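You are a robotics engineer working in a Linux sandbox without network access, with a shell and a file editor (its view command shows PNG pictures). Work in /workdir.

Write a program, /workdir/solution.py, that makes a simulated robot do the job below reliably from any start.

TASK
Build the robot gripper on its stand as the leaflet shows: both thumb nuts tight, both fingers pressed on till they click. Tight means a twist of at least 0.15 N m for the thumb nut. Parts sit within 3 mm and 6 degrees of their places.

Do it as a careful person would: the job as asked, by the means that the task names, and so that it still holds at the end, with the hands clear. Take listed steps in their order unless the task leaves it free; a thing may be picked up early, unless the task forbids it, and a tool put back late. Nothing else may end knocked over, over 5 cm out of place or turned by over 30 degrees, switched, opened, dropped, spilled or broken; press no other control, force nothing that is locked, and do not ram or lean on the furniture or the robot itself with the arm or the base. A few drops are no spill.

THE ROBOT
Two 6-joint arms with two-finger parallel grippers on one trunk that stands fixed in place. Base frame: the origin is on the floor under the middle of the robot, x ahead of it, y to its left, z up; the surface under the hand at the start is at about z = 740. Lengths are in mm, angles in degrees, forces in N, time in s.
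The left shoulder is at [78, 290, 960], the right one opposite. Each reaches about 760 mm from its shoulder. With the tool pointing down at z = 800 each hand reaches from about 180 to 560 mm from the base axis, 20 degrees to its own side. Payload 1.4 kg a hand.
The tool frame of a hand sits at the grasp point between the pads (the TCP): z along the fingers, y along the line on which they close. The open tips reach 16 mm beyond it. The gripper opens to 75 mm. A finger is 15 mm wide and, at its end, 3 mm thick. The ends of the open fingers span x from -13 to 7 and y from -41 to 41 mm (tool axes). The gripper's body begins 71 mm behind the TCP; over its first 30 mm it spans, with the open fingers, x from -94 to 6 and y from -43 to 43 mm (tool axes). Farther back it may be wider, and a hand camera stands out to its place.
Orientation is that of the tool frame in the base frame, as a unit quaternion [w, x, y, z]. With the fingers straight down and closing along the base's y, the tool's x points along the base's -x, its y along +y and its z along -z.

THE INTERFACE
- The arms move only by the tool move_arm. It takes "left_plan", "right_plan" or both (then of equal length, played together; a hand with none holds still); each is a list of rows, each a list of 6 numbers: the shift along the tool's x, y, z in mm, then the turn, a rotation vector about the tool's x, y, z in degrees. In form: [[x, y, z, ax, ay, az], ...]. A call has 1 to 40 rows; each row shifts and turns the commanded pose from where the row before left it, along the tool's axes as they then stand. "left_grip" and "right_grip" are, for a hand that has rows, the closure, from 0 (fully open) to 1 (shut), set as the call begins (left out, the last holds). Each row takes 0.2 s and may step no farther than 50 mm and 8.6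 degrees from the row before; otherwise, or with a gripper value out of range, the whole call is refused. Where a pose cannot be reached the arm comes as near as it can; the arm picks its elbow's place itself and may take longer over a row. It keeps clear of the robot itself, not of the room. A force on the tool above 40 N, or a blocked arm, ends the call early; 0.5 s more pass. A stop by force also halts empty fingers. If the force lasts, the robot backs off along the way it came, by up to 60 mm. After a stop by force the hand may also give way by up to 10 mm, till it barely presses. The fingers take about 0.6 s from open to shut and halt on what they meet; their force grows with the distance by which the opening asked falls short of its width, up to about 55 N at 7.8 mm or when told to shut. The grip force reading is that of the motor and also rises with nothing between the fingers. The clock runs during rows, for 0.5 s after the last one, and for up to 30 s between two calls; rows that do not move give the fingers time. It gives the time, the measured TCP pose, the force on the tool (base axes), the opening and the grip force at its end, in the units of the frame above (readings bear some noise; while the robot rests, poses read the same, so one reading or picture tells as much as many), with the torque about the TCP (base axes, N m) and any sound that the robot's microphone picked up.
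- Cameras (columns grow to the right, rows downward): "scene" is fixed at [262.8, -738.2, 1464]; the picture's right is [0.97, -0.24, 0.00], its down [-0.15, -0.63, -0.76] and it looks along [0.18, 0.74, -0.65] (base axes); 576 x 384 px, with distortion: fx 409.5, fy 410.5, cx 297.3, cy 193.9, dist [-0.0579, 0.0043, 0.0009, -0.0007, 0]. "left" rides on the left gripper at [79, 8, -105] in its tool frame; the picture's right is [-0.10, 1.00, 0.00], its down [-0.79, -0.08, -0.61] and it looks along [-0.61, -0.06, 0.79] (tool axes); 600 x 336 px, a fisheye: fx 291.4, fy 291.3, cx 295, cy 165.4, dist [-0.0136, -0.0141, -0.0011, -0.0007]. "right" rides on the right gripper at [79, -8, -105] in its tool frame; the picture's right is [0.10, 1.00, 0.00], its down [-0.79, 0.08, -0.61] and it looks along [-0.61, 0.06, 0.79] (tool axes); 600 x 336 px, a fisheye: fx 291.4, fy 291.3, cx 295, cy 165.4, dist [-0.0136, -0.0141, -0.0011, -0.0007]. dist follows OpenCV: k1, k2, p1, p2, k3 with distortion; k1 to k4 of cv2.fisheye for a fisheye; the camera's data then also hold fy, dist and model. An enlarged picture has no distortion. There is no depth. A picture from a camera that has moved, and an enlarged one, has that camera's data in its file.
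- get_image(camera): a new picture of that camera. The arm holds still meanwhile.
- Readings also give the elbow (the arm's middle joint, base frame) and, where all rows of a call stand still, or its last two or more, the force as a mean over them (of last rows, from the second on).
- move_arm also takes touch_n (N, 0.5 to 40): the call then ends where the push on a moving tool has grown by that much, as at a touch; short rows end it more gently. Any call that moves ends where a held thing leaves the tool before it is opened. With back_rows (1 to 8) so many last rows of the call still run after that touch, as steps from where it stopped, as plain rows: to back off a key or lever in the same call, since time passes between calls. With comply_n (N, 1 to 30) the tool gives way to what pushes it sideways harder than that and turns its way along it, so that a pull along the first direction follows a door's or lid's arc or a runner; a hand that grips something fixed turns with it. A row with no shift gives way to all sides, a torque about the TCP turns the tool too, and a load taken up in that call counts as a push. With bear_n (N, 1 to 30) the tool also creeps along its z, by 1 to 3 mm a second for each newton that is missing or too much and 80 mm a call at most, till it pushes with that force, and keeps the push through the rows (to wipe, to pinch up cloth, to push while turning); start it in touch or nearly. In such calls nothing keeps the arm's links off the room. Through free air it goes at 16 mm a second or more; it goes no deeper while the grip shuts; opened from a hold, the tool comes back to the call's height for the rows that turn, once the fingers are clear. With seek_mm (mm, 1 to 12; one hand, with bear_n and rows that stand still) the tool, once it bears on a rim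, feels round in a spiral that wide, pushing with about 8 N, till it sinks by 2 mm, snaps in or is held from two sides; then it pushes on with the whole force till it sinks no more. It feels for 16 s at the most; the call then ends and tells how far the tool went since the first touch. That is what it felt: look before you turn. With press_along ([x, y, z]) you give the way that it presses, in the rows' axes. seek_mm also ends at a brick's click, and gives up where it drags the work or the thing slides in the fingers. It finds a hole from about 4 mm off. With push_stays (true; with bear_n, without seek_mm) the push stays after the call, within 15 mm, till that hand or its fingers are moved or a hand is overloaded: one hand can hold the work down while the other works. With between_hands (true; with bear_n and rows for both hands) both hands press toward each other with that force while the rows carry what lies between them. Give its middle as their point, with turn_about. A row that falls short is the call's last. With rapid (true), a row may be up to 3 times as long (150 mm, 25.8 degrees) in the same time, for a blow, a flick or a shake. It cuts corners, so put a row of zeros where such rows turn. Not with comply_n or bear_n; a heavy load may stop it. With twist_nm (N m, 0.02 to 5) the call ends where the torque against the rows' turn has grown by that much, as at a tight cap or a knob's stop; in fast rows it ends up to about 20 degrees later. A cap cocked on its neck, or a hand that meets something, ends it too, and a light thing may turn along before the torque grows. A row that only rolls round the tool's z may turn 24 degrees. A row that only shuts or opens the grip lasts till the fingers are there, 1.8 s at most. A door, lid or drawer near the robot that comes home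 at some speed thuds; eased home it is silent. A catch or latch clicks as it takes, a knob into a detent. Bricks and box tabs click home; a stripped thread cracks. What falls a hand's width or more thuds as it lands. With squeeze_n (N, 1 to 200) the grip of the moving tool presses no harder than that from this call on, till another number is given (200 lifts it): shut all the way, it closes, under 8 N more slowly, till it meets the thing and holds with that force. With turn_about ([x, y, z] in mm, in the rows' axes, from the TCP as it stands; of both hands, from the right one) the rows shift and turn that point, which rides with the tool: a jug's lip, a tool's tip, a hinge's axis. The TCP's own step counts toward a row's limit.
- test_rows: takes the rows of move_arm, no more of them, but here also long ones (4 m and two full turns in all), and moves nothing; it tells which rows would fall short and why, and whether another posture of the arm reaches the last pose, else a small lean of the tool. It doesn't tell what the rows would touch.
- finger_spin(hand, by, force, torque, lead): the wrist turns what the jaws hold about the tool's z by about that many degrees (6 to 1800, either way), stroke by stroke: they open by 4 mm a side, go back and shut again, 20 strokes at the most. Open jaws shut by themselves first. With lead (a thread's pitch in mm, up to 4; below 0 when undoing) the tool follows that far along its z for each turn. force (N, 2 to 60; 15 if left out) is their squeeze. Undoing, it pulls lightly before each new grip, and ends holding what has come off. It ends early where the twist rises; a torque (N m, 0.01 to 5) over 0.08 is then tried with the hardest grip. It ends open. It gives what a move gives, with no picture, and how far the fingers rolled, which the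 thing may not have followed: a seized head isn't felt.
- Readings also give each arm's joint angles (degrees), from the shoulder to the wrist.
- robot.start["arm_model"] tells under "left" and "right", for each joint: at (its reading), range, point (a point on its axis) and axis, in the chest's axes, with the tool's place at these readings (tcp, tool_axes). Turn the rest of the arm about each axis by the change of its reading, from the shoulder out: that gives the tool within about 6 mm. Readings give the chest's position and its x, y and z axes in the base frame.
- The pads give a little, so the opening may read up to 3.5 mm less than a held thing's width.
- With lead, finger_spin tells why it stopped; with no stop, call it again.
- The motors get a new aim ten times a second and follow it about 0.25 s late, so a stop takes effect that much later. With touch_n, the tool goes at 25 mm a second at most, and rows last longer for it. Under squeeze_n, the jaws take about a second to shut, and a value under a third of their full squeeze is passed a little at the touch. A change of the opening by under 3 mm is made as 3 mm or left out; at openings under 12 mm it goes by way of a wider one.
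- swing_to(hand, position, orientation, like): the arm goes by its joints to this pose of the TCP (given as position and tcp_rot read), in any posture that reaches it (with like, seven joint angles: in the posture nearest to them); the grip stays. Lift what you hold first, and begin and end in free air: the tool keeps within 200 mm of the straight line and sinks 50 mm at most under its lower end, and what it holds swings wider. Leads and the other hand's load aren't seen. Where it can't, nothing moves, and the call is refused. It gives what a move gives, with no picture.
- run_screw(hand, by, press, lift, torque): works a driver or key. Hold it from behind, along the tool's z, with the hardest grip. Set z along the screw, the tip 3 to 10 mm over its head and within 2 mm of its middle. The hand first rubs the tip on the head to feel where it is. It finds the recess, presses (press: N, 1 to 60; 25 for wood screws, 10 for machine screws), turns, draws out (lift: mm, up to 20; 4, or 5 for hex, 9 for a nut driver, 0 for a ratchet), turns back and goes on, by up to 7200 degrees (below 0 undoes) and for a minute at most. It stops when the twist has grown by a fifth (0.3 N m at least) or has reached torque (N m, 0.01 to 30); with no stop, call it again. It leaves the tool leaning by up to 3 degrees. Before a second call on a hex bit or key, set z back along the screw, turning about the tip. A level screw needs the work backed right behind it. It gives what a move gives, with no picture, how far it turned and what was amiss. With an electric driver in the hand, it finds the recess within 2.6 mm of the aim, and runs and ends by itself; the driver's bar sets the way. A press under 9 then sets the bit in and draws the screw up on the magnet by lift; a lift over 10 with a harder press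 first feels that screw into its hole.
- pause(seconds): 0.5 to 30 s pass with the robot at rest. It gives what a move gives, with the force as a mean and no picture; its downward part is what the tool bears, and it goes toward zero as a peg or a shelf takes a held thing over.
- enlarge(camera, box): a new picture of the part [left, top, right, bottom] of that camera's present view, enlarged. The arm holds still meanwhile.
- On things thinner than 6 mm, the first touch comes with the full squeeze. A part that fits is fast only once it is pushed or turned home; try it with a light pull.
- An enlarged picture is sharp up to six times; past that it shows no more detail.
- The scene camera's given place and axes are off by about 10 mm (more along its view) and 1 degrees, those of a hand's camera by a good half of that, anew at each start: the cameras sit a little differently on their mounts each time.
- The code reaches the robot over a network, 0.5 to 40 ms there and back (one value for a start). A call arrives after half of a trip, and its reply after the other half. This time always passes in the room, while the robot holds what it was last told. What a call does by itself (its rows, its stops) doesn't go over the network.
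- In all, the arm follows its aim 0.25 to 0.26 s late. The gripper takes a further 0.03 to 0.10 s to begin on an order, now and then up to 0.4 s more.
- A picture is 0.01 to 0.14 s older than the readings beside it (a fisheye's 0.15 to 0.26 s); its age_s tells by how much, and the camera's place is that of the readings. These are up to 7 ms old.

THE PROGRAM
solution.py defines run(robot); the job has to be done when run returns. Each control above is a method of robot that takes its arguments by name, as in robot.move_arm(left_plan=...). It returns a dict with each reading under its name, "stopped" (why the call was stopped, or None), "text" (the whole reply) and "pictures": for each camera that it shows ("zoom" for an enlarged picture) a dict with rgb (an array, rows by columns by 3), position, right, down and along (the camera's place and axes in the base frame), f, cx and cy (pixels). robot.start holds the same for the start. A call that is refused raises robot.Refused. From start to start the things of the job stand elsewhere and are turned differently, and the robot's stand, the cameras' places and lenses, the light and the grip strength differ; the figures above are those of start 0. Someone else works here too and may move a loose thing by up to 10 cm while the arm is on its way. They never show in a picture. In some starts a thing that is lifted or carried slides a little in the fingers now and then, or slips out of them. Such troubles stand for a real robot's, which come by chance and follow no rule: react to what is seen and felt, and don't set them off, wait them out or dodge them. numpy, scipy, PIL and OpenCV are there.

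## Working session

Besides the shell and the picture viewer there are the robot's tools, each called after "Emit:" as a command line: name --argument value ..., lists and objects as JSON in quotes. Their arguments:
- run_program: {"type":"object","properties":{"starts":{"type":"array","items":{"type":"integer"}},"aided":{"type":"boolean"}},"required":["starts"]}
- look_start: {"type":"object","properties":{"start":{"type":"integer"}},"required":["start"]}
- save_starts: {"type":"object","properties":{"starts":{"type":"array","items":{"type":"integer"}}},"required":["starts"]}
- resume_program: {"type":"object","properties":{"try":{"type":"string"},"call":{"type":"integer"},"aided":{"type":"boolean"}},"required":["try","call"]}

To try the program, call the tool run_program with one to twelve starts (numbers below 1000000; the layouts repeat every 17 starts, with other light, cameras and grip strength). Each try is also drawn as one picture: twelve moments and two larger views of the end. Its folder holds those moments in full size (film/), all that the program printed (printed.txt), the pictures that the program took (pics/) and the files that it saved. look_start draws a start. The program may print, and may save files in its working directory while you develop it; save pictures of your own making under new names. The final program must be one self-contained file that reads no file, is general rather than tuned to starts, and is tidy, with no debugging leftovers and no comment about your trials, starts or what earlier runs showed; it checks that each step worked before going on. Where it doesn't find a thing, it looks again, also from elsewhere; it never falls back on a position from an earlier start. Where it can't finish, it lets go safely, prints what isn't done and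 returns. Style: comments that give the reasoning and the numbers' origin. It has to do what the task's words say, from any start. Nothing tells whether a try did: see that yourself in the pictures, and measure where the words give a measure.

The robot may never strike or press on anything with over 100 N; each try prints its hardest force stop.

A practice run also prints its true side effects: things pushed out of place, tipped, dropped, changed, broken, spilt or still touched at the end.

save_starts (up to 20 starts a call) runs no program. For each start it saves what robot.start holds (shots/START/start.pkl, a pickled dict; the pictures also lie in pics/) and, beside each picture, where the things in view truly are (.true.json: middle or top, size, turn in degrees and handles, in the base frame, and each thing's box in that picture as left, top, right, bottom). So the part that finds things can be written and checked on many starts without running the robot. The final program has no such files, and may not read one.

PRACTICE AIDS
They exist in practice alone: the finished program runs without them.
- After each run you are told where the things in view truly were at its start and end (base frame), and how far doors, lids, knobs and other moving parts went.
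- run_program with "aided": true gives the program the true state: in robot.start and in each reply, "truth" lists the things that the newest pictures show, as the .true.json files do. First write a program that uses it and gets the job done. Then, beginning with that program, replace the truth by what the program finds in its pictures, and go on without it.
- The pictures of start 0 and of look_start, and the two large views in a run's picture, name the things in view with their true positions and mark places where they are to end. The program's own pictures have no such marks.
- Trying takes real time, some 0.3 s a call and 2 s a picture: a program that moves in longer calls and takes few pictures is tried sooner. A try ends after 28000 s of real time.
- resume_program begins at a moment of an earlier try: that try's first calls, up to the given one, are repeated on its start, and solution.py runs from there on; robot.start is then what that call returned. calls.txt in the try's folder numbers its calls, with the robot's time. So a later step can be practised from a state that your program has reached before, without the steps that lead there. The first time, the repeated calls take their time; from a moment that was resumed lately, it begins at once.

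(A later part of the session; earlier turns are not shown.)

```bash
cd /workdir; cat src/j_work.py
```

```text
from i_grasp import *


# ----------------------------------------------------------------------------------------------
# Taking parts up and setting them down.
# ----------------------------------------------------------------------------------------------

SLIDES = np.array(list(product(np.arange(-21, 22, 1.5), [0], np.arange(-12, 25, 1.5))))  # as far as the jaws still hold
RIVAL_ODDS = 1.2  # the wrong way round gets a fifth of the right one's evidence, but for a pad up to all of it


class Handler(Planner):
    def __init__(self, robot):
        super().__init__(robot)
        self.last_seen = None  # where a part went missing
        self.fallen = set()  # the kinds of which one has gone missing, and may lie any way up since

    def locate(self, arm, thing, reach, spread, rivals=()):
        """Correct a part's pose by a close picture. Halts if the part is gone, or lies as a rival pose has it."""
        model, found = thing.model, []
        picture = arm.picture(thing.middle(), model.radius + reach + 6)
        hiders, back, weight = self.hiders(picture, [thing]), inv(picture.pose), np.array(spread[:3]) ** -2.0
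        for W in [thing.pose, *rivals]:
            middle = apply(back @ W, model.middle)
            change, _ = best_shift(picture, [(model, back @ W)], reach * picture.f / middle[2], hiders, coarse=4)
            # Of the places on that line of sight, take the one that the spread makes likeliest.
            ray, to_eye = (picture.pose[:3, :3] @ v for v in (apply(change, middle), -middle))
            slid = to_eye - ray * (ray @ (weight * to_eye)) / (ray @ (weight * ray))
            W, result = settle(picture, model, shift(*slid) @ W, hiders, spread, (14, 7, 3))
            found.append((*judge(picture, model, back @ W, hiders, result), W))
        k = np.argmax([f[0] / (RIVAL_ODDS if k else 1) for k, f in enumerate(found)])
        _, likely, W = found[k]
        LOG(' locate', k, [round(f[0]) for f in found], likely, delta_of(inv([thing.pose, *rivals][k]) @ W))  # dev
        KEEP('locate ' + thing.kind.name, picture, [(model, back @ W)] + hiders)  # dev
        if likely < 0.2:
            self.lose(thing, "the %s is not where it was")
        # The picture gives the part against the hand, so the arm is corrected rather than the table's height.
        arm.chain = arm.chain.moved(shift(0, 0, thing.middle()[2] - apply(W, model.middle)[2]))
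        thing.pose = self.level(thing, [thing.pose, *rivals][k], W)
        if k:
            raise Halt("the %s lies the other way round" % thing.kind.name)

    def rivals(self, thing):
        """The poses that a part's own may be mistaken for: end for end. Only one that has fallen may be upside down."""
        kind, found = thing.kind, []
        for axis in (X, Y, Z) if kind.period == 360 else (X, Y):
            flipped = thing.pose @ about(kind.model.middle, np.r_[0, 0, 0, 180 * axis])
            rest = max(kind.rests, key=lambda rest: rest[2, :3] @ flipped[2, :3])
            if rest[2, :3] @ flipped[2, :3] > 0.97 and (kind in self.fallen or kind.period == 360):
                W = pose(rot_z(heading(flipped @ inv(rest)))) @ rest
                found.append(shift(*thing.middle() - apply(W, kind.model.middle)) @ W)
        return found

    def grip(self, thing, h, site):
        """Shut the jaws on a part. It is looked at on the way down and again between the jaws, as it may have
        been moved. Gives its pose in the tool's frame in case the jaws have not squared it."""
        arm, true_hold, width = site.arm, site.holds.tools[h], site.holds.widths[h]
        part, tool, opening = site.choice(h)
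        hold, closing = inv(thing.pose) @ tool, (inv(thing.pose) @ part @ true_hold)[:3, 1]
        self.travel(arm, arm.chain.joints(tool @ shift(0, 0, -STANDOFF)), opening, rest=0)
        arm.find_aim()
        self.locate(arm, thing, 10, [4, 4, 2, 0.7, 0.7, 5], () if thing.built else self.rivals(thing))
        arm.glide(thing.pose @ hold, 16, rest=2)
        for attempt in range(3):
            if arm.lost_aim:
                raise Halt("the %s hand met something" % arm.side)
            self.locate(arm, thing, 5, [2, 2, 1.2, 0.5, 0.5, 3])
            now, goal = arm.tool(), thing.pose @ hold
            miss = delta_of(inv(now) @ goal)
            LOG(' at grip', miss)  # dev
            if attempt == 2 or (np.abs(miss) < [2, 1.3, 2, 4, 6, 4]).all():
                break
            arm.nudge(now[:3, 3], (miss.reshape(2, 3) @ now[:3, :3].T).ravel(), np.repeat([0.7, 2.0], 3))
        arm.wait(6, opening=0, squeeze_n=thing.kind.squeeze)
        LOG(' shut', arm.width, width, arm.reply[arm.side + '_grasp_force'])  # dev
        if not width - 4.7 < arm.width < width + 2.3 + site.skewed[site.checked[h][0]] / 4:
            arm.wait(2, opening)
            raise Halt("the %s hand missed the %s" % (arm.side, thing.kind.name))
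        # The jaws have centred the part, and squared it with their faces unless friction has kept it askew.
        askew = inv(arm.tool()) @ thing.pose
        square = about(PINCH, np.r_[0, 0, 0, np.degrees(np.cross(askew[:3, :3] @ closing, Y))]) @ askew
        square, askew = (shift(0, -apply(G @ hold, PINCH)[1], 0) @ G for G in (square, askew))
        arm.held, arm.span, self.fresh_grip = (thing, square), width, True
        return askew

    def fetch(self, thing, h, site):
        """Take a part up."""
        askew = self.grip(thing, h, site)
        self.lift(site.arm, 28)
        site.arm.forget_fix()
        self.weigh_up(site.arm, [askew] if site.skewed[site.checked[h][0]] else [])

    def lift(self, arm, height):
        """Raise a hand straight up, as far toward a height as it can go."""
        for up in np.linspace(height, 0, 5)[:-1]:
            if arm.margin(arm.chain.joints(shift(0, 0, up) @ arm.tool())) > 1:
                return arm.glide(shift(0, 0, up) @ arm.tool(), 9, rest=2)

    def level(self, thing, known, W):
        """A measured pose, with the height and the lean of a known one. A round part that stands upright
        keeps its heading, too."""
        round_one = not thing.kind.period and abs(known[2, 2]) > 0.9
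        level = pose(rot_z(0 if round_one else heading(W @ inv(known)))) @ known
        return shift(*(apply(W, thing.model.middle) - apply(level, thing.model.middle)) * [1, 1, 0]) @ level

    def nearest_turn(self, kind, A, B):
        """Of the turns that leave a part as it is, the one that brings B nearest to A."""
        M = A[:2, :3] @ B[:2, :3].T
        angle = np.degrees(np.arctan2(M[1, 0] - M[0, 1], M[0, 0] + M[1, 1]))
        return pose(rot_z(angle - wrap(angle, kind.period) if kind.period else angle))

    def weigh_up(self, arm, others=()):
        """Measure how a part sits in the jaws. It can have slid along them and swung about their axis."""
        self.check_hold(arm)
        thing, G = arm.held
        model = thing.model
        picture = arm.picture(apply(arm.tool() @ G, model.middle), model.radius + 20)
        hiders, eye = self.hiders(picture, [thing]), inv(arm.mount())

        def fitted(guess):
            result = fit([(picture, model, hiders)], lambda v: [eye @ about(PINCH, v) @ guess], [1.3, 0.8, 1.3, 2, 2, 2])
            guess = about(PINCH, result.values) @ guess
            return (*judge(picture, model, eye @ guess, hiders, result), guess)

        near, far = [], []
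        for guess in (G, *others):
            change, _ = best_shift(picture, [(model, eye @ guess)], 3 * picture.f / 140, hiders, coarse=4)
            moved = apply(inv(eye) @ change @ eye @ guess, model.middle) - apply(guess, model.middle)
            near += [fitted(guess), fitted(shift(*moved * [1, 0, 1]) @ guess)]
        for swing in range(-48, 49, 4):
            guess = about(PINCH, [0, 0, 0, 0, swing, 0]) @ G
            slide, score = best_slide(picture, model, eye @ guess, SLIDES @ eye[:3, :3].T, hiders)
            slide = slide @ eye[:3, :3]
            far.append((score, 1 + (norm(slide) / 30) ** 2 + (swing / 40) ** 2, shift(*slide) @ guess))
        far = [(odds, *fitted(guess)) for _, odds, guess in sorted(far, key=lambda f: -f[0] / f[1])[:4]]
        # One view tells little about depth and swing, least of all of a pad, which shows only its outline.
        # So a part counts as slipped only if that explains the picture clearly better.
        evidence, likely, best = max(near, key=lambda f: f[0])
        slipped = [f for f in far if f[1] > f[0] * evidence and f[2] > likely * (1.35 if thing.kind is PAD else 1.1)]
        if slipped:
            _, _, likely, best = max(slipped, key=lambda f: f[1] / f[0])
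        LOG(' in hand', likely, delta_of(shift(*-PINCH) @ best @ inv(G) @ shift(*PINCH)), arm.width, 'slipped' * bool(slipped))  # dev
        KEEP('hand ' + thing.kind.name, picture, [(model, eye @ best)] + hiders)  # dev
        if likely > 0.24:
            arm.held = thing, best

    def check_hold(self, arm):
        """Jaws that have shut further than the part's width allows have lost it."""
        if arm.width < arm.span - min(5, 0.85 * arm.span):
            thing, G = arm.held
            thing.pose, arm.held = arm.tool() @ G, None
            self.lose(thing, "the %s slipped from the jaws")

    def lose(self, thing, why):
        """Take a part off the map; it has to be looked for before the work goes on."""
        self.things = [t for t in self.things if t is not thing]
        self.last_seen = thing.middle()
        self.fallen.add(thing.kind)
        raise Halt(why % thing.kind.name)

    def retreat(self, arm):
        """Draw an open hand away, upward or backward, whichever leaves more air."""
        start, ways = arm.tool(), []
        for share in (0.0, 0.5, 1.0):
            way = unit(share * -start[:3, 2] + (1 - share) * Z)
            for length in (60, 40, 20):
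                line = [shift(*way * s) @ start for s in np.linspace(0, length, 6)[1:]]
                if arm.margin(arm.chain.joints(line[-1])) > 1:
                    gaps = [self.hand_gap(T, arm.width) for T in line]
                    ways.append((min(min(gaps), 5) + 0.05 * gaps[-1], line[-1]))
                    break
        if ways:
            arm.glide(max(ways, key=lambda w: w[0])[1], 14, rest=1)

    def set_down(self, arm, part, opening):
        """Put the part in hand on the table and let go."""
        thing = arm.held[0]
        self.travel(arm, arm.chain.joints(shift(0, 0, 28) @ part @ inv(arm.held[1])), rest=0)
        self.weigh_up(arm)
        tool = part @ inv(arm.held[1])
        tool = shift(0, 0, max(0.0, self.table + 1 - apply(tool, hand_corners(opening))[:, 2].min())) @ tool
        # 2 mm more than the arm's model asks for makes sure that it touches; the arm gives way.
        arm.glide(shift(0, 0, -2) @ tool, 9, free=False)
        self.check_hold(arm)
        arm.relax()
        arm.wait(2, opening)
        arm.held, thing.pose = None, part
        self.retreat(arm)

    def put_away(self, arm):
        """Lower a part that fits no plan onto a free spot, as nearly at rest as the hand can get it.
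        It settles as it will, so it has to be looked for afterwards."""
        (thing, G), opening, ways = arm.held, min(arm.span + 14, OPEN), []
        for spot, angle, slant in product(self.free_spots(thing), range(0, 360, 30), range(-60, 61, 10)):
            T = pose(rot_z(angle) @ rot_y(180 + slant))
            foot = apply(T @ G, thing.model.corners)[:, 2].min()
            fall = max(0.0, foot + 2.5 - apply(T, hand_corners(opening))[:, 2].min())
            T = shift(*spot - [*apply(T @ G, thing.model.middle)[:2], foot - fall]) @ T
            askew = min(norm(rest[2, :3] - (T @ G)[2, :3]) for rest in thing.kind.rests)
            if self.inland(apply(T @ G, thing.model.corners)).min() > 10:
                ways.append((6 * askew + fall / 4 + (slant / 45) ** 2 + norm(spot - arm.tool()[:3, 3]) / 300, T))
        for _, T in sorted(ways, key=lambda way: way[0]):
            q = arm.chain.joints(np.array([T, shift(0, 0, 30) @ T]))
            if (arm.margin(q).min() > 5 and self.link_gap(arm, q[0]) > 8 and self.hand_gap(T, opening, floor=False) > 5
                    and self.part_gap(thing.model, T @ G, floor=False) > 8):
                self.set_down(arm, T @ G, opening)
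                self.lose(thing, "the %s had to be put down")
        raise Stuck("there is no place to put the %s down" % thing.kind.name)


# ----------------------------------------------------------------------------------------------
# Fitting parts. The hand's own camera and the other hand's watch the part and its seat from two
# sides, which takes the arm's errors out and gives the depth that one camera lacks.
# ----------------------------------------------------------------------------------------------

GATE = 3.3, 6.5  # a part is lined up between these heights over its lead-in


class Fitter(Handler):
    pictures = ()  # the newest ones of the assembly

    def assembly(self, skip=()):
        return [t for t in self.things if (t.built or t is self.stand) and t not in skip]

    def sees(self, arm, point):
        """Whether a point lies in the part of a camera's view that its jaws leave free."""
        x, y, z = apply(inv(arm.camera()), point)
        return abs(x) < 0.5 * z and -0.45 * z < y < 0.03 * z and z < 480

    def post_watcher(self, arm, tools, thing, part, anew=False):
        """Put the other hand where its camera sees a part at its rim, across the working camera's view;
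        anew: from another side than it does now."""
        watcher = self.other(arm)
        foot = thing.model.skin()[thing.model.skin()[:, 2] < 10]
        marks = apply(part, foot[self.random.choice(len(foot), 40)])
        focus, busy = marks.mean(0), [arm.chain.joints(T) for T in tools]
        q, eyes = self.viewpoints(watcher, focus, (200, 460), (12, 50), aside=(-20, 20), above=(4, 22), count=8000)
        if self.sees(watcher, focus):
            q, eyes = np.vstack([q, watcher.joints()]), np.vstack([eyes, watcher.camera()[:3, 3]])
        across = unit(focus - eyes) @ unit(focus - (tools[0] @ arm.mount())[:3, 3])
        costs = 5 * across ** 2 + norm(focus - eyes) / 150 + 0.3 * self.effort(watcher, q)
        costs += 12 * anew * np.maximum(unit(focus - eyes) @ unit(focus - watcher.camera()[:3, 3]) - 0.6, 0)
        hand = hand_model(round(arm.width))
        balls, radii = arm_balls(arm, busy[0])[np.r_[2:9, -2, -1], None], BALL_RADII[np.r_[2:9, -2, -1], None]

        def hidden(eye):
            rays = marks - eye
            share = np.clip(((balls - eye) * rays).sum(-1) / (rays * rays).sum(-1), 0, 1)
            lost = (norm(eye + share[..., None] * rays - balls) < radii).any(0)
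            lost |= hand.hit(apply(inv(tools[0]), eye), rays @ tools[0][:3, :3])[0] < 0.99
            return (lost | self.hidden(eye, marks)).mean()

        apart = np.min([self.arms_gap(watcher, q, b) for b in busy], 0) > 40
        apart &= (watcher.chain.tool(q)[:, 2, :3] @ hand_corners(OPEN).T).min(1) + watcher.chain.tool(q)[:, 2, 3] > self.table + 45
< truncated lines 255-298 >
...holder.held[1] if holder else thing.pose

    def seek(self, things, reach, leans):
        """New poses for things that have moved together by more than a fit can follow: up to reach mm,
        after a lean about the first one's x axis."""
        views, found = [(picture, self.hiders(picture, things)) for picture in self.pictures], []
        for angle in leans if things else ():
            rock = self.where(things[0]) @ pose(rot_x(angle)) @ inv(self.where(things[0]))
            moved, score = best_place(views, [(t.model, rock @ self.where(t)) for t in things], reach)
            found.append((score, {t: shift(*moved) @ rock @ self.where(t) for t in things}))
        return max(found, key=lambda f: f[0], default=(0, {}))[1]

    def refit(self, thing, group, centre, slip, guesses, to_beat=-1.0):
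        """The fit for observe(), from the known poses or from guesses. It is adopted if its count of matched
        edge points beats a number. Gives that count, and the worst share of a part that is well in view."""
        arms, holder = [picture.arm for picture in self.pictures], self.holder(thing)
        start = {t: guesses.get(t, self.where(t)) for t in [thing] + group}
        steady = [t for t in self.assembly([thing]) if t.kind not in LOOSE]
        owners = list(product(range(len(arms)), [thing] + group[-1:] + steady))
        terms = [(self.pictures[k], t.model, self.hiders(self.pictures[k], [t])) for k, t in owners]
        stack = {t: s.nominal(self) for s, t in self.placed.items() if t.kind in STACKED}
        # What may be off, and by about how much: each arm, the part, the loose parts under it, each stacked part.
        spread = [([0.7] * 3 + [0.1] * 3) if arm.fixed else ([2.5] * 3 + [0.4] * 3) for arm in arms]
        spread += [slip * np.array([1.5, 0.5, 1.5, 1, 2, 1] if holder else [1, 1, 1, 2, 2, 2]), [1.2, 0.6, 0.3, 2, 1, 1.5]]
        spread += [[0.4, 0.4, 0.3]] * len(stack)
        tool, n = holder and holder.tool(), len(arms)

        def changes(v):
            *fixes, own, lower = v[:6 * n + 12].reshape(-1, 6)
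            fixes = [about(centre, six) for six in fixes]
            moved = {t: W @ pose(rot_z(a), (x, y, 0)) for (t, W), (x, y, a) in zip(stack.items(), v[6 * n + 12:].reshape(-1, 3))}
            moved.update({t: start[group[0]] @ delta(lower) @ inv(start[group[0]]) @ start[t] for t in group})
            if holder:
                moved[thing] = fixes[arms.index(holder)] @ tool @ about(PINCH, own) @ inv(tool) @ start[thing]
            else:
                moved[thing] = about(apply(start[thing], thing.model.middle), own) @ start[thing]
            return fixes, moved

        def places(v):
            fixes, moved = changes(v)
            backs = [inv(fix @ picture.pose) for fix, picture in zip(fixes, self.pictures)]
            return [backs[k] @ moved.get(t, t.pose) for k, t in owners]

        result = fit(terms, places, np.concatenate(spread), (16, 8, 3), 6.0)
        own = [(count, share) for (_, t), count, share in zip(owners, result.counts, result.shares) if t in start]
        score = sum(count * share for count, share in own)
        LOG('  observe' if to_beat < 0 else '  resought %.0f/%.0f' % (score, to_beat), ['%s:%d/%.2f' % (t.kind.name[:4] if t.kind else 'stand', c, s) for (_, t), c, s in zip(owners, result.counts, result.shares) if c > 25], result.values[6 * n:6 * n + 6 + 6 * bool(group)].round(1), result.values[-3:].round(1))  # dev
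        if score > to_beat:
            fixes, moved = changes(result.values)
            for k, picture in enumerate(self.pictures): KEEP('observe ' + thing.kind.name, picture, [(t.model, T) for (j, t), T in zip(owners, places(result.values)) if j == k] + self.hiders(picture, [t for _, t in owners]))  # dev
            for picture, arm, fix in zip(self.pictures, arms, fixes):
                arm.chain, arm.fixed = arm.chain.moved(fix), True
                picture.pose = arm.camera()
            for t, W in moved.items():
                t.pose = W
            if holder:
                holder.held = thing, inv(holder.tool()) @ thing.pose
        return score, min([share for count, share in own if count > 40], default=1.0)

    def best_guess(self, thing, guesses):
        """Of some poses of a part, the one that the newest pictures bear out best after a fit, and how well."""
        terms = [(picture, thing.model, self.hiders(picture, [thing])) for picture in self.pictures]
        found = []
        for W in guesses:
            seen = lambda v: [inv(picture.pose) @ about(apply(W, thing.model.middle), v) @ W for picture in self.pictures]
            result = fit(terms, seen, [1.2, 1.2, 1.2, 2.5, 2.5, 2.5], (10, 5, 3))
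            tinted = [likeness(picture, thing.model, T, hiders)[0] for (picture, _, hiders), T in zip(terms, seen(result.values))]
            score = np.dot(result.counts, np.multiply(result.shares, tinted)) / (sum(result.counts) + 10)
            found.append((self.pictures[0].pose @ seen(result.values)[0], score))
        LOG('  guesses', [f[1] for f in found])  # dev
        return max(enumerate(found), key=lambda f: f[1][1] * (1.15 if f[0] == 0 else 1))[1]

    def offset(self, thing, step):
        """The seat, turned as the part is, and the part's miss: shift of its foot and turn, in base axes."""
        W, seat = self.where(thing), step.seat(self)
        seat = seat @ self.nearest_turn(thing.kind, inv(seat) @ W, np.eye(4))
        return seat, np.r_[W[:3, 3] - seat[:3, 3], turn_of(W[:3, :3] @ seat[:3, :3].T)]

    def line_up(self, arm, cameras, step, aside):
        """Bring the part in hand to the gate, shifted aside by a little. From there it is dipped in by the
        shoulder alone, as other joints would first have to cross their dead bands. The gate lies on the
        arc that passes through the middle of the lead-in, 1 mm under the rim."""
        thing = arm.held[0]
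        length = max(np.abs(thing.model.corners[:, :2]).max(), 1)
        tolerance = np.array([0.4 * step.play] * 2 + [1.2] + [min(1.0, 35 / length)] * 2
                             + [np.degrees(0.4 * step.play / length) if thing.kind.period else 2])
        seen, nudges, entry = False, 0, step.rim - 1
        for attempt in range(24):
            seat, miss = self.offset(thing, step)
            point = seat[:3, 3] + miss[:3]
            arc = arm.chain.jacobian(arm.joints(), point)[:3, 1]
            miss[:3] -= aside + entry * seat[:3, 2] + arc / arc[2] * np.clip(miss[2] - entry, *GATE)
            LOG('  gate', miss)  # dev
            if norm(miss[:3]) > 6 or norm(miss[3:]) > 5:
                arm.glide(about(point, -miss + [0, 0, 1.5, 0, 0, 0]) @ arm.tool(), 12, rest=1)
                arm.relax()
                seen = False
            elif not seen:
                self.observe(cameras, thing, step)
                seen = True
            elif (np.abs(miss) < (1.2 + 0.06 * attempt) * tolerance).all() or not arm.nudge(point, -miss, tolerance):
                if nudges < 1:
                    break
                seen, nudges = False, -2
            else:
                nudges += 1
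            self.check_hold(arm)

    def dip(self, arm, step):
        """Lower the part in hand from the gate to just past its rim. Tells whether it went that far."""
        thing, q = arm.held[0], arm.joints()
        seat, miss = self.offset(thing, step)
        fall, height = arm.chain.jacobian(q, seat[:3, 3] + miss[:3])[2, 1], max(step.rim - 5.5, -2)
        arm.follow(q + np.outer([0.4, 0.7, 1], [0, (height - miss[2]) / fall, 0, 0, 0, 0]), free=False)
        self.check_hold(arm)
        LOG('  dip to', height, self.offset(thing, step)[1], arm.force)  # dev
        return self.offset(thing, step)[1][2] < height + 3

    def sink(self, arm, step, height):
        """Lower the part in hand straight toward a height over its seat. Gives the height that it reached."""
        thing = arm.held[0]
        arm.follow(arm.straight(self.offset(thing, step)[0] @ shift(0, 0, height) @ inv(arm.held[1])), free=False)
        self.check_hold(arm)
        LOG('  sink to', height, self.offset(thing, step)[1], arm.force)  # dev
        return self.offset(thing, step)[1][2]

    def press(self, arm, cameras, step):
        """Push the part in hand home: a finger till it snaps, any other part till it is down."""
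        thing, seat = arm.held[0], step.seat(self)
        point = apply(seat, step.socket)
        for force in (14, 20, 26, 32) if step.click else (6, 12):
            if arm.snapped if step.click else self.offset(thing, step)[1][2] < 1.0:
                break
            arm.wait(1, squeeze_n=200)
            arm.push(point, -force * Z)
            arm.relax(2)
            self.check_hold(arm)
            self.observe(cameras, thing, step)
            LOG('  pressed', force, arm.snapped, self.offset(thing, step)[1])  # dev
            if arm.lost_aim:
                arm.find_aim()

    def slide(self, step, finger):
        """How far a finger, and with it its rack, lies from its place along the rack's channel, as a shift."""
        along = self.stand.pose[:3, 0]
        return along * (along @ (apply(self.where(finger), step.socket) - apply(step.nominal(self), step.socket)))

    def slide_back(self, arm, cameras, step):
        """A rack slides easily in its channel. Move it back to its place by the finger or the pad in hand."""
        thing = arm.held[0]
        for excess in (1.1, 1.4, 1.8, 2.2):  # the play between the parts takes up some of each move
            miss = self.slide(step, thing) if step.click else self.slide(step.on, self.placed[step.on])
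            LOG('  rack off by', miss)  # dev
            if norm(miss) < 1.0:
                break
            before = self.where(thing)
            arm.glide(shift(*-miss * min(excess, 1 + 2 / norm(miss))) @ arm.tool(), 3, free=False)
            arm.relax()
            for lower in self.under(step):
                lower.pose = shift(*unit(miss) * (unit(miss) @ (self.where(thing) - before)[:3, 3])) @ lower.pose
            self.observe(cameras, thing, step)

    def insert(self, arm, cameras, step, drop, tries):
        """Line the part in hand up and lower it, till it has passed its rim. Gives the least height reached.
        It goes down in stages, as the arm presses the harder the farther its aim lies beyond a stop."""
        thing, aside, lowest = arm.held[0], np.zeros(3), np.inf
        for _ in range(tries):
            self.line_up(arm, cameras, step, aside)
            stages = sorted({max(drop - 2, step.rim - 11), drop - 2}, reverse=True)
            for stage in stages if self.dip(arm, step) or thing.kind not in CAPS else ():
                if self.sink(arm, step, stage) > stage + 3.5:
                    break
            self.observe(cameras, thing, step)
            seat, miss = self.offset(thing, step)
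            LOG(' down', miss)  # dev
            lowest = min(lowest, miss[2])
            if lowest < step.past(drop):
                return lowest
            # Where it has stuck tells on which side it caught.
            aside = np.clip(aside - 0.4 * (miss[:3] - miss[2] * seat[:3, 2]) * [1, 1, 0], -0.6, 0.6)
            if arm.lost_aim:
                arm.find_aim()
            self.lift(arm, step.rim + 5 - miss[2])
        self.lift(arm, 8)
        return lowest

    def fit_part(self, arm, step, part, opening):
        """Put the part in hand into its seat, let go, and see whether it sits."""
        thing = arm.held[0]
        over = lambda height: shift(0, 0, height) @ part @ inv(arm.held[1])
        watch = lambda anew=False: self.post_watcher(arm, [over(step.rim + 3), over(step.clear + 6)], thing,
                                                     shift(0, 0, step.rim + 3) @ part, anew)
        watcher = watch()
        self.travel(arm, arm.chain.joints(over(step.clear + 6)), rest=0)
        cameras = [arm] + (watcher if watcher and self.sees(watcher[0], part[:3, 3]) else watch())
        arm.find_aim()
        self.weigh_up(arm)
        self.observe([arm], thing, step, 1.5)
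        arm.snapped, drop = False, step.drop(inv(arm.held[1]), arm.span)
        lowest = self.insert(arm, cameras, step, drop, 3)
        if lowest >= step.past(drop):
            cameras = [arm] + watch(anew=True)
            lowest = min(lowest, self.insert(arm, cameras, step, drop, 4))
        if lowest >= step.past(drop):
            if thing.kind is PAD and PAD in self.fallen and lowest > step.rim - 1.3:
                # Its ends look much alike, and this one doesn't even go over the finger's bevel.
                arm.held = thing, arm.held[1] @ about(PAD.model.middle, np.r_[0, 0, 0, 180 * X])
            raise Halt("the %s won't go in" % thing.kind.name)
        if drop == 0:
            self.press(arm, cameras, step)
        if step.click:
            if not arm.snapped and not self.holds_fast(arm, cameras, step):
                raise Halt("the finger hasn't clicked")
            self.slide_back(arm, cameras, step)
        arm.relax()
        arm.wait(2, opening)
        seat, miss = self.offset(thing, step)
        arm.held, thing.pose = None, shift(*miss[:2], 0) @ seat
        self.retreat(arm)
        self.check_seat(cameras, thing, step, miss[2])

    def holds_fast(self, arm, cameras, step):
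        """Try a light pull on the part in hand."""
        arm.push(apply(step.seat(self), step.socket), 4 * Z)
        arm.relax(2)
        self.observe(cameras, arm.held[0], step)
        return self.offset(arm.held[0], step)[1][2] < 0.8

    def check_seat(self, cameras, thing, step, height, least=0.12):
        """See whether a part that was let go at a height has got to its seat. If it hasn't by a second
        look from elsewhere either, it counts as loose again."""
        start = thing.pose
        # The task allows 3 mm and 6 degrees; two cameras measure to about 0.5 mm and 1 degree.
        for second, limit in enumerate((2.2, 2.5)):
            if second:
                thing.pose = start
                cameras = self.watch_with_both(thing)
            self.observe(cameras, thing, step, 1.5)
            thing.pose, score = self.best_guess(thing, [shift(0, 0, up) @ thing.pose for up in np.arange(0, max(height, 0) + 1.5, 3)])
            seat, miss = self.offset(thing, step)
            LOG('SEATED', thing.kind.name, miss, score)  # dev
            if score >= least and norm(miss[:3]) < limit + (len(cameras) < 2) and norm(miss[3:]) < 5.5:
                thing.built, self.placed[step] = True, thing
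                # Whichever of its equal turns it has, the next part goes on as the leaflet shows.
                thing.pose = shift(*miss[:2], 0) @ (step.seat(self) if thing.kind.period else seat) @ pose(rot_z(miss[5]))
                return
        if score < least:
            self.lose(thing, "the %s is not to be seen in its seat")
        raise Halt("the %s doesn't sit right" % thing.kind.name)
```

```bash
cd /workdir; sed -n 250,300p src/j_work.py
```

```text
            lost |= hand.hit(apply(inv(tools[0]), eye), rays @ tools[0][:3, :3])[0] < 0.99
            return (lost | self.hidden(eye, marks)).mean()

        apart = np.min([self.arms_gap(watcher, q, b) for b in busy], 0) > 40
        apart &= (watcher.chain.tool(q)[:, 2, :3] @ hand_corners(OPEN).T).min(1) + watcher.chain.tool(q)[:, 2, 3] > self.table + 45
        picks = np.flatnonzero(apart)[np.argsort(costs[apart])[:200]]
        costs = np.array([costs[k] + 6 * hidden(eyes[k]) for k in picks])
        watcher.forget_fix()
        found = self.go_first(watcher, q[picks], costs)
        LOG(' watcher', found, len(q), len(picks), norm(focus - watcher.camera()[:3, 3]), hidden(watcher.camera()[:3, 3]), unit(focus - watcher.camera()[:3, 3]) @ unit(focus - (tools[0] @ arm.mount())[:3, 3]))  # dev
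        return [watcher] if found else []

    def watch_with_both(self, thing, below=0):
        """Point both cameras at a part of the assembly, or at a spot below it, from different sides."""
        target = thing.middle() - below * Z
        first, second = sorted(self.arms, key=lambda arm: norm(target - arm.chain.foot))
        first.forget_fix()
        if not self.look_at(first, target, 60, (230, 330), (25, 55)):
            raise Halt("no view of the %s" % thing.kind.name)
        return [first] + self.post_watcher(first, [first.tool()], thing, shift(0, 0, -below) @ thing.pose)

    def under(self, step):
        """The parts that rock and slide together under a step's part, from the lowest up."""
        return self.under(step.on) + [self.placed[step.on]] if step.on and step.on.kind in LOOSE else []

    def observe(self, arms, thing, step, slip=1.0, margin=12):
        """Fit the assembly and a part to a picture from each of the arms. This corrects the arms for the
        time being, the part's pose (in the jaws, if it is held), and that of the loose parts under it.
        slip scales how far the part may have moved."""
        rim, group = apply(step.seat(self), [0, 0, step.rim]), self.under(step)
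        reach = np.vstack([apply(self.where(thing), thing.model.corners), rim - 15, rim + 15]
                          + [t.middle() for t in group[1:]])
        centre = (reach.min(0) + reach.max(0)) / 2
        self.pictures = [arm.picture(centre, norm(reach - centre).max() + margin) for arm in arms]
        for picture in self.pictures:
            if not picture.arm.fixed:
                back = inv(picture.pose)
                solids = [(t.model, back @ t.pose) for t in self.assembly([thing])]
                change, _ = best_shift(picture, solids, 7 * picture.f / norm(apply(back, centre)),
                                       self.hiders(picture, self.assembly([thing])), coarse=4)
                picture.arm.chain = picture.arm.chain.moved(shift(*centre - apply(picture.pose @ change @ back, centre)))
                picture.pose = picture.arm.camera()
        score, weakest = self.refit(thing, group, centre, slip, {})
        if weakest < 0.4:
            self.refit(thing, group, centre, slip, {**self.seek([thing], 12, [0]), **self.seek(group, 5, [0, -4, 4, -8, 8])}, 1.1 * score)

    def where(self, thing):
        holder = self.holder(thing)
        return holder.tool() @ holder.held[1] if holder else thing.pose

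    def seek(self, things, reach, leans):
```

```bash
cd /workdir; cat src/l_main.py src/k_screw.py
```

```text
from k_screw import *


# ----------------------------------------------------------------------------------------------
# The whole job: the steps in their order, and what to do when one of them goes wrong.
# ----------------------------------------------------------------------------------------------

class Builder(Screwer):
    def __init__(self, robot):
        super().__init__(robot)
        self.done = []

    def search(self, kind, step=None):
        """Look for a part: in its seat if it went missing there, then round its last place, then everywhere."""
        places, near = self.tiles(35), self.last_seen
        self.last_seen = None
        if near is not None:
            if step and norm((near - step.seat(self)[:3, 3])[:2]) < 40 + kind.model.radius and self.fell_in(step):
                return
            spot = np.r_[near[:2], self.table]
            ring = [spot + rot_z(a) @ [130, 0, 0] for a in (0, 180, 90, 270)]
            places = [spot] + [p for p in ring if self.walls[1].depth(p + [0, 0, 5]) > 0 and p[0] > 180] + sorted(places, key=lambda p: norm(p - spot))
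        if not self.survey(places, None, [kind]) and not self.survey(self.tiles(-25), None, [kind]):
            raise Stuck("the %s is nowhere to be seen" % kind.name)

    def fell_in(self, step):
        """Whether a part that went missing over its seat is to be seen in it or on its rim."""
        thing = Thing(step.kind, step.seat(self))
        cameras = self.watch_with_both(thing)
        self.things.append(thing)
        try:
            self.check_seat(cameras, thing, step, step.rim, 0.3)
        except Halt:
            pass
        self.last_seen = None
        return thing in self.things

    def recover(self):
        """Get both hands free, and know their places again."""
        for arm in self.arms:
            if arm.lost_aim:
                arm.find_aim()
            if arm.held:
                self.check_hold(arm)
            elif arm.opening < 1:
                arm.relax(opening=arm.width + 14)
            if self.gap(arm, arm.joints(), alone=True) < 10:
                self.lift(arm, 25) if arm.held else self.retreat(arm)
            arm.forget_fix()

    def leg(self, thing, step):
        """Take the next leg of a part's way; tells whether it has arrived. A grip that fails is shunned."""
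        try:
            h, site = self.plan(thing, step)
        except Stuck:
            if self.holder(thing):
                self.put_away(self.holder(thing))
            raise
        part, _, opening = site.choice(h)
        arm, carried = site.arm, site.arm.held is not None
        try:
            if not carried:
                self.fetch(thing, h, site)
            elif site.step:
                self.fit_part(arm, step, part, opening)
            else:
                self.set_down(arm, part, opening)
        except Halt:
            self.shunned.append((arm, site.holds.tools[h], bool(site.step)))
            self.fresh_grip = False
            raise
        for hand in self.arms:
            hand.forget_fix()
        return carried and site.step is step

    def pick(self, kind, step):
        """The part in hand, or else the loose one of a kind that is nearest to the seat."""
        held = [arm.held[0] for arm in self.arms if arm.held]
        return (held + sorted(self.loose(kind), key=lambda t: norm(t.middle() - step.seat(self)[:3, 3])))[0]

    def bring(self, kind, step=None, thing=None):
        """Bring a part of a kind to its seat, or a given one to a free spot, whatever happens on the way."""
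        self.shunned, trouble, moved = [], None, []
        for _ in range(24):
            try:
                if trouble:
                    trouble = self.recover()
                if self.last_seen is not None or sum(t.kind is kind and not t.built for t in self.things) == 0:
                    self.search(kind, step)
                if step in self.placed or (not step and thing not in self.things):
                    return
                thing = self.pick(kind, step) if step else thing
                if self.leg(thing, step):
                    return
            except Stuck:
                if not (step and thing and self.make_room(thing, moved)):
                    raise
            except (Halt, self.robot.Refused) as halt:
                LOG('HALT', halt)  # dev
                trouble = halt
        raise Stuck(str(trouble or "the %s never got to its place" % kind.name))

    def make_room(self, thing, moved):
        """Move the nearest loose neighbour of a part that no grip can get at, of those not moved before."""
        near = [t for t in self.standing([thing] + moved) if t.kind and not t.built and t.kind not in (BOARD, MAST, COVER)
                and norm(t.middle() - thing.middle()) < 130 + t.model.radius]
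        if near and thing in self.standing():
            moved.append(min(near, key=lambda t: norm(t.middle() - thing.middle()) - t.model.radius))
            self.move_aside(moved[-1])
            return True
        return False

    def move_aside(self, thing):
        try:
            self.bring(thing.kind, thing=thing)
        except Stuck:
            self.let_go()

    def fasten(self, step):
        for attempt in range(4):
            try:
                return self.tighten(step)
            except (Halt, self.robot.Refused) as halt:
                LOG('HALT', halt)  # dev
                if attempt == 3:
                    raise
                self.recover()

    def set_aside(self):
        """Take loose parts away from the stand while they can still be reached."""
        for thing in self.walled_in():
            self.move_aside(thing)

    def build(self):
        for arm in self.arms:
            arm.find_aim()
        self.find_all()
        self.set_aside()
        for step in STEPS:
            self.bring(step.kind, step)
            if step.thread:
                self.fasten(step)
            self.done.append(step)
        self.final_check()

    def right_finger(self, step, pad_step):
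        """The later steps may have slid a finger with its rack along the channel. With its pad on, it may also
        stay tipped inward by the 4 degrees that the rack's play allows, which is 5 mm at the pad."""
        pad = self.placed[pad_step]
        for beyond in (0.3, 0.3, 1.0, -0.4, 1.0, None):
            try:
                self.recover()
                self.observe(self.watch_with_both(pad, 15), pad, pad_step, 0.7, 25)
                slid, tipped, _ = (inv(pad_step.nominal(self)) @ pad_step.seat(self))[:3, 3]
                LOG('FINAL', slid, tipped, self.offset(pad, pad_step)[1], self.offset(self.placed[step], step)[1])  # dev
                if beyond is None or (abs(slid) < 1.7 and abs(tipped) < 2.2):
                    break
                self.guide_back(step, pad_step, beyond * np.sign(tipped) * (abs(tipped) > 2))
            except (Halt, self.robot.Refused) as halt:
                LOG('HALT', halt)  # dev
                self.things += [pad] * (pad not in self.things)
        if norm((pad_step.seat(self) - pad_step.nominal(self))[:3, 3]) > 3:
            self.done.remove(step)

    def guide_back(self, step, pad_step, beyond):
        """Shut the jaws on a pad where it would be if its finger stood upright, or a little beyond that,
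        which tips the finger back onto the rack's flat. Then slide all three to their place."""
        pad, slid = self.placed[pad_step], shift(*self.slide(step, self.placed[step]))
        for lower in (step.on, step):
            self.placed[lower].pose = slid @ lower.nominal(self)
        across = Holds([hold for hold in holds_of(PAD).found if abs(hold[0][1, 1]) > 0.9])
        _, h, site = self.easiest_grip(pad, pad_step.seat(self) @ shift(0, -beyond, 0), across)
        if not site:
            raise Stuck("no hand gets at the finger pad")
        arm, (_, tool, opening) = site.arm, site.choice(h)
        sliding = norm(slid[:3, 3]) > 1.2
        watcher = self.post_watcher(arm, [tool, tool @ shift(0, 0, -STANDOFF)], pad, pad.pose) if sliding else []
        arm.forget_fix()
        self.grip(pad, h, site)
        try:
            if sliding:
                self.observe([arm] + watcher, pad, pad_step)
                self.slide_back(arm, [arm] + watcher, pad_step)
        finally:
            arm.held, pad.pose = None, pad_step.seat(self)
            arm.relax(3, opening)
        self.retreat(arm)

    def final_check(self):
        for step, pad_step in zip(FINGER_STEPS, PAD_STEPS):
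            self.right_finger(step, pad_step)

    def let_go(self):
        """Put a part that is still in hand on the table."""
        for arm in self.arms:
            for _ in range(3):
                try:
                    self.recover()
                    if arm.held:
                        self.leg(arm.held[0], None)
                except (Halt, self.robot.Refused):
                    continue

    def withdraw(self):
        """Leave everything standing, with both hands empty and far from it."""
        self.let_go()
        for arm in self.arms + self.arms[:1]:
            self.park(arm)


def run(robot):
    builder = Builder(robot)
    try:
        builder.build()
    except (Halt, robot.Refused) as halt:
        print("Stopped:", halt)
    finally:
        builder.withdraw()
        left = [step.kind.name for step in STEPS if step not in builder.done]
        print("Not done: " + ", ".join(left) if left else "The gripper is built.")
from j_work import *


# ----------------------------------------------------------------------------------------------
# Running a thumb nut down. Most studs lie beyond the reach of an upright hand, so the hand leans
# and swings round the stud, stroke by stroke.
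# ----------------------------------------------------------------------------------------------

NUT_OPENING = 35.0  # leaves 6 mm on each side of the head for the swing back
SWING_STEP = 6.0  # degrees
PITCH = 1.0  # mm a turn
TWIST = 0.3  # N m: the task asks for 0.15, and the joints' friction blurs the reading by about 0.1


class Screwer(Fitter):
    def best_swing(self, thing, seat):
        """The arm, and the tool's poses in the nut's frame, of the longest clockwise swing that is free."""
        tried, best = [], (0.0, None, None)
        for arm, slant in product(self.arms, range(-45, 46, 5)):
            R = rot_y(180 + slant)
            holds = poses(spin(2, -np.arange(0, 720, SWING_STEP)), (0, 0, 0)) @ pose(R, 14 * Z - R @ PINCH)
            margins = [arm.margin(arm.chain.joints(shift(0, 0, up) @ seat @ holds)) for up in (-6, 0, 25)]
            tried.append((arm, holds, np.min(margins, 0) > 5, 1 - abs(slant) / 150))
        for arm, holds, usable, worth in sorted(tried, key=lambda t: -t[3] * len(longest_run(t[2]))):
            run = longest_run(usable)
            if len(run) * worth <= best[0]:
                break
            tools = shift(0, 0, -6) @ seat @ holds[run]
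            run = run[longest_run([self.hand_gap(T, NUT_OPENING, [thing]) > 2.5
                                   and self.link_gap(arm, arm.chain.joints(T)) > 8 for T in tools])]
            best = max(best, (len(run) * worth, arm, holds[run]), key=lambda b: b[0])
        if best[0] < 8:
            raise Stuck("no hand can turn the thumb nut")
        LOG('swing', best[1].side, SWING_STEP * (len(best[2]) - 1), 180 - lean(best[2][0]))  # dev
        return best[1:]

    def stroke(self, arm, tools, hard):
        """Grip at the first of some tool poses, swing through them, and let go. The end of a hard stroke
        is slow, as the robot feels a twist only then; tells whether that twist came to TWIST."""
        path, tight = arm.chain.joints(tools), False
        quick = path[-8 if hard else -1::-3][::-1]
        arm.follow(np.vstack([np.tile(path[0], (4, 1)), quick]), 0, free=False, rapid=True, squeeze_n=200 if hard else 22)
        if hard and arm.relax():
            arm.follow(path[-7:], rest=0, free=False, twist_nm=TWIST)
            tight = "torque" in (arm.reply["stopped"] or "")
        LOG('  stroke', hard, tight, arm.width, arm.moment[2], arm.read[5])  # dev
        arm.relax(opening=NUT_OPENING)
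        if arm.lost_aim:
            arm.find_aim()
        return tight

    def tighten(self, step):
        """Run a nut down with a light grip, watching its height. Then turn it with the hardest grip until
        the robot has twice felt the twist. The jaws slip at about 0.5 N m, which does the thread no harm."""
        thing, seat = self.placed[step], step.seat(self)
        thing.pose = seat @ shift(0, 0, self.offset(thing, step)[1][2])
        arm, holds = self.best_swing(thing, seat)
        cameras = [arm] + self.post_watcher(arm, seat @ holds[::3], thing, thing.pose)
        self.travel(arm, arm.chain.joints(shift(0, 0, 25) @ seat @ holds[0]), NUT_OPENING, rest=0)
        descent = PITCH * SWING_STEP * (len(holds) - 1) / 360
        felt, expected = 0, np.inf
        for _ in range(9):
            arm.find_aim()
            self.observe(cameras, thing, step, 0.4)
            height = self.offset(thing, step)[1][2] + step.thread
            LOG(' nut at', height, expected)  # dev
            hard = height < 1.0 or height > expected + 0.6 or felt > 0
            for _ in range(int(max(2.2 if hard else min(height - 0.2, 2.2), 1.01 * descent) / descent)):
                thing.pose = seat @ shift(0, 0, max(height, 0) - step.thread)
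                self.swing_back(arm, thing.pose @ holds)
                felt = felt + 1 if self.stroke(arm, thing.pose @ holds, hard) else 0
                expected = height = height - descent * (felt == 0)
                if felt >= 2 and height < 2:
                    thing.pose = seat @ shift(0, 0, -step.thread)
                    return self.retreat(arm)
        self.retreat(arm)
        raise Stuck("a thumb nut won't get tight")

    def swing_back(self, arm, tools):
        """Bring the open hand to the first of the poses of a swing, by way of those in between."""
        now = norm((tools[:, :3, :3] - arm.tool()[:3, :3]).reshape(-1, 9)).argmin()
        if now > 3:
            arm.follow(arm.chain.joints(tools[:now - 2:3][::-1]), free=False, rapid=True)
        else:
            arm.glide(tools[0], 9)


def longest_run(flags):
    """The indices of the longest stretch of true flags."""
    edges = np.flatnonzero(np.diff(np.r_[0, flags, 0])).reshape(-1, 2)
    return np.arange(*max(edges, key=lambda e: e[1] - e[0], default=(0, 0)))
```

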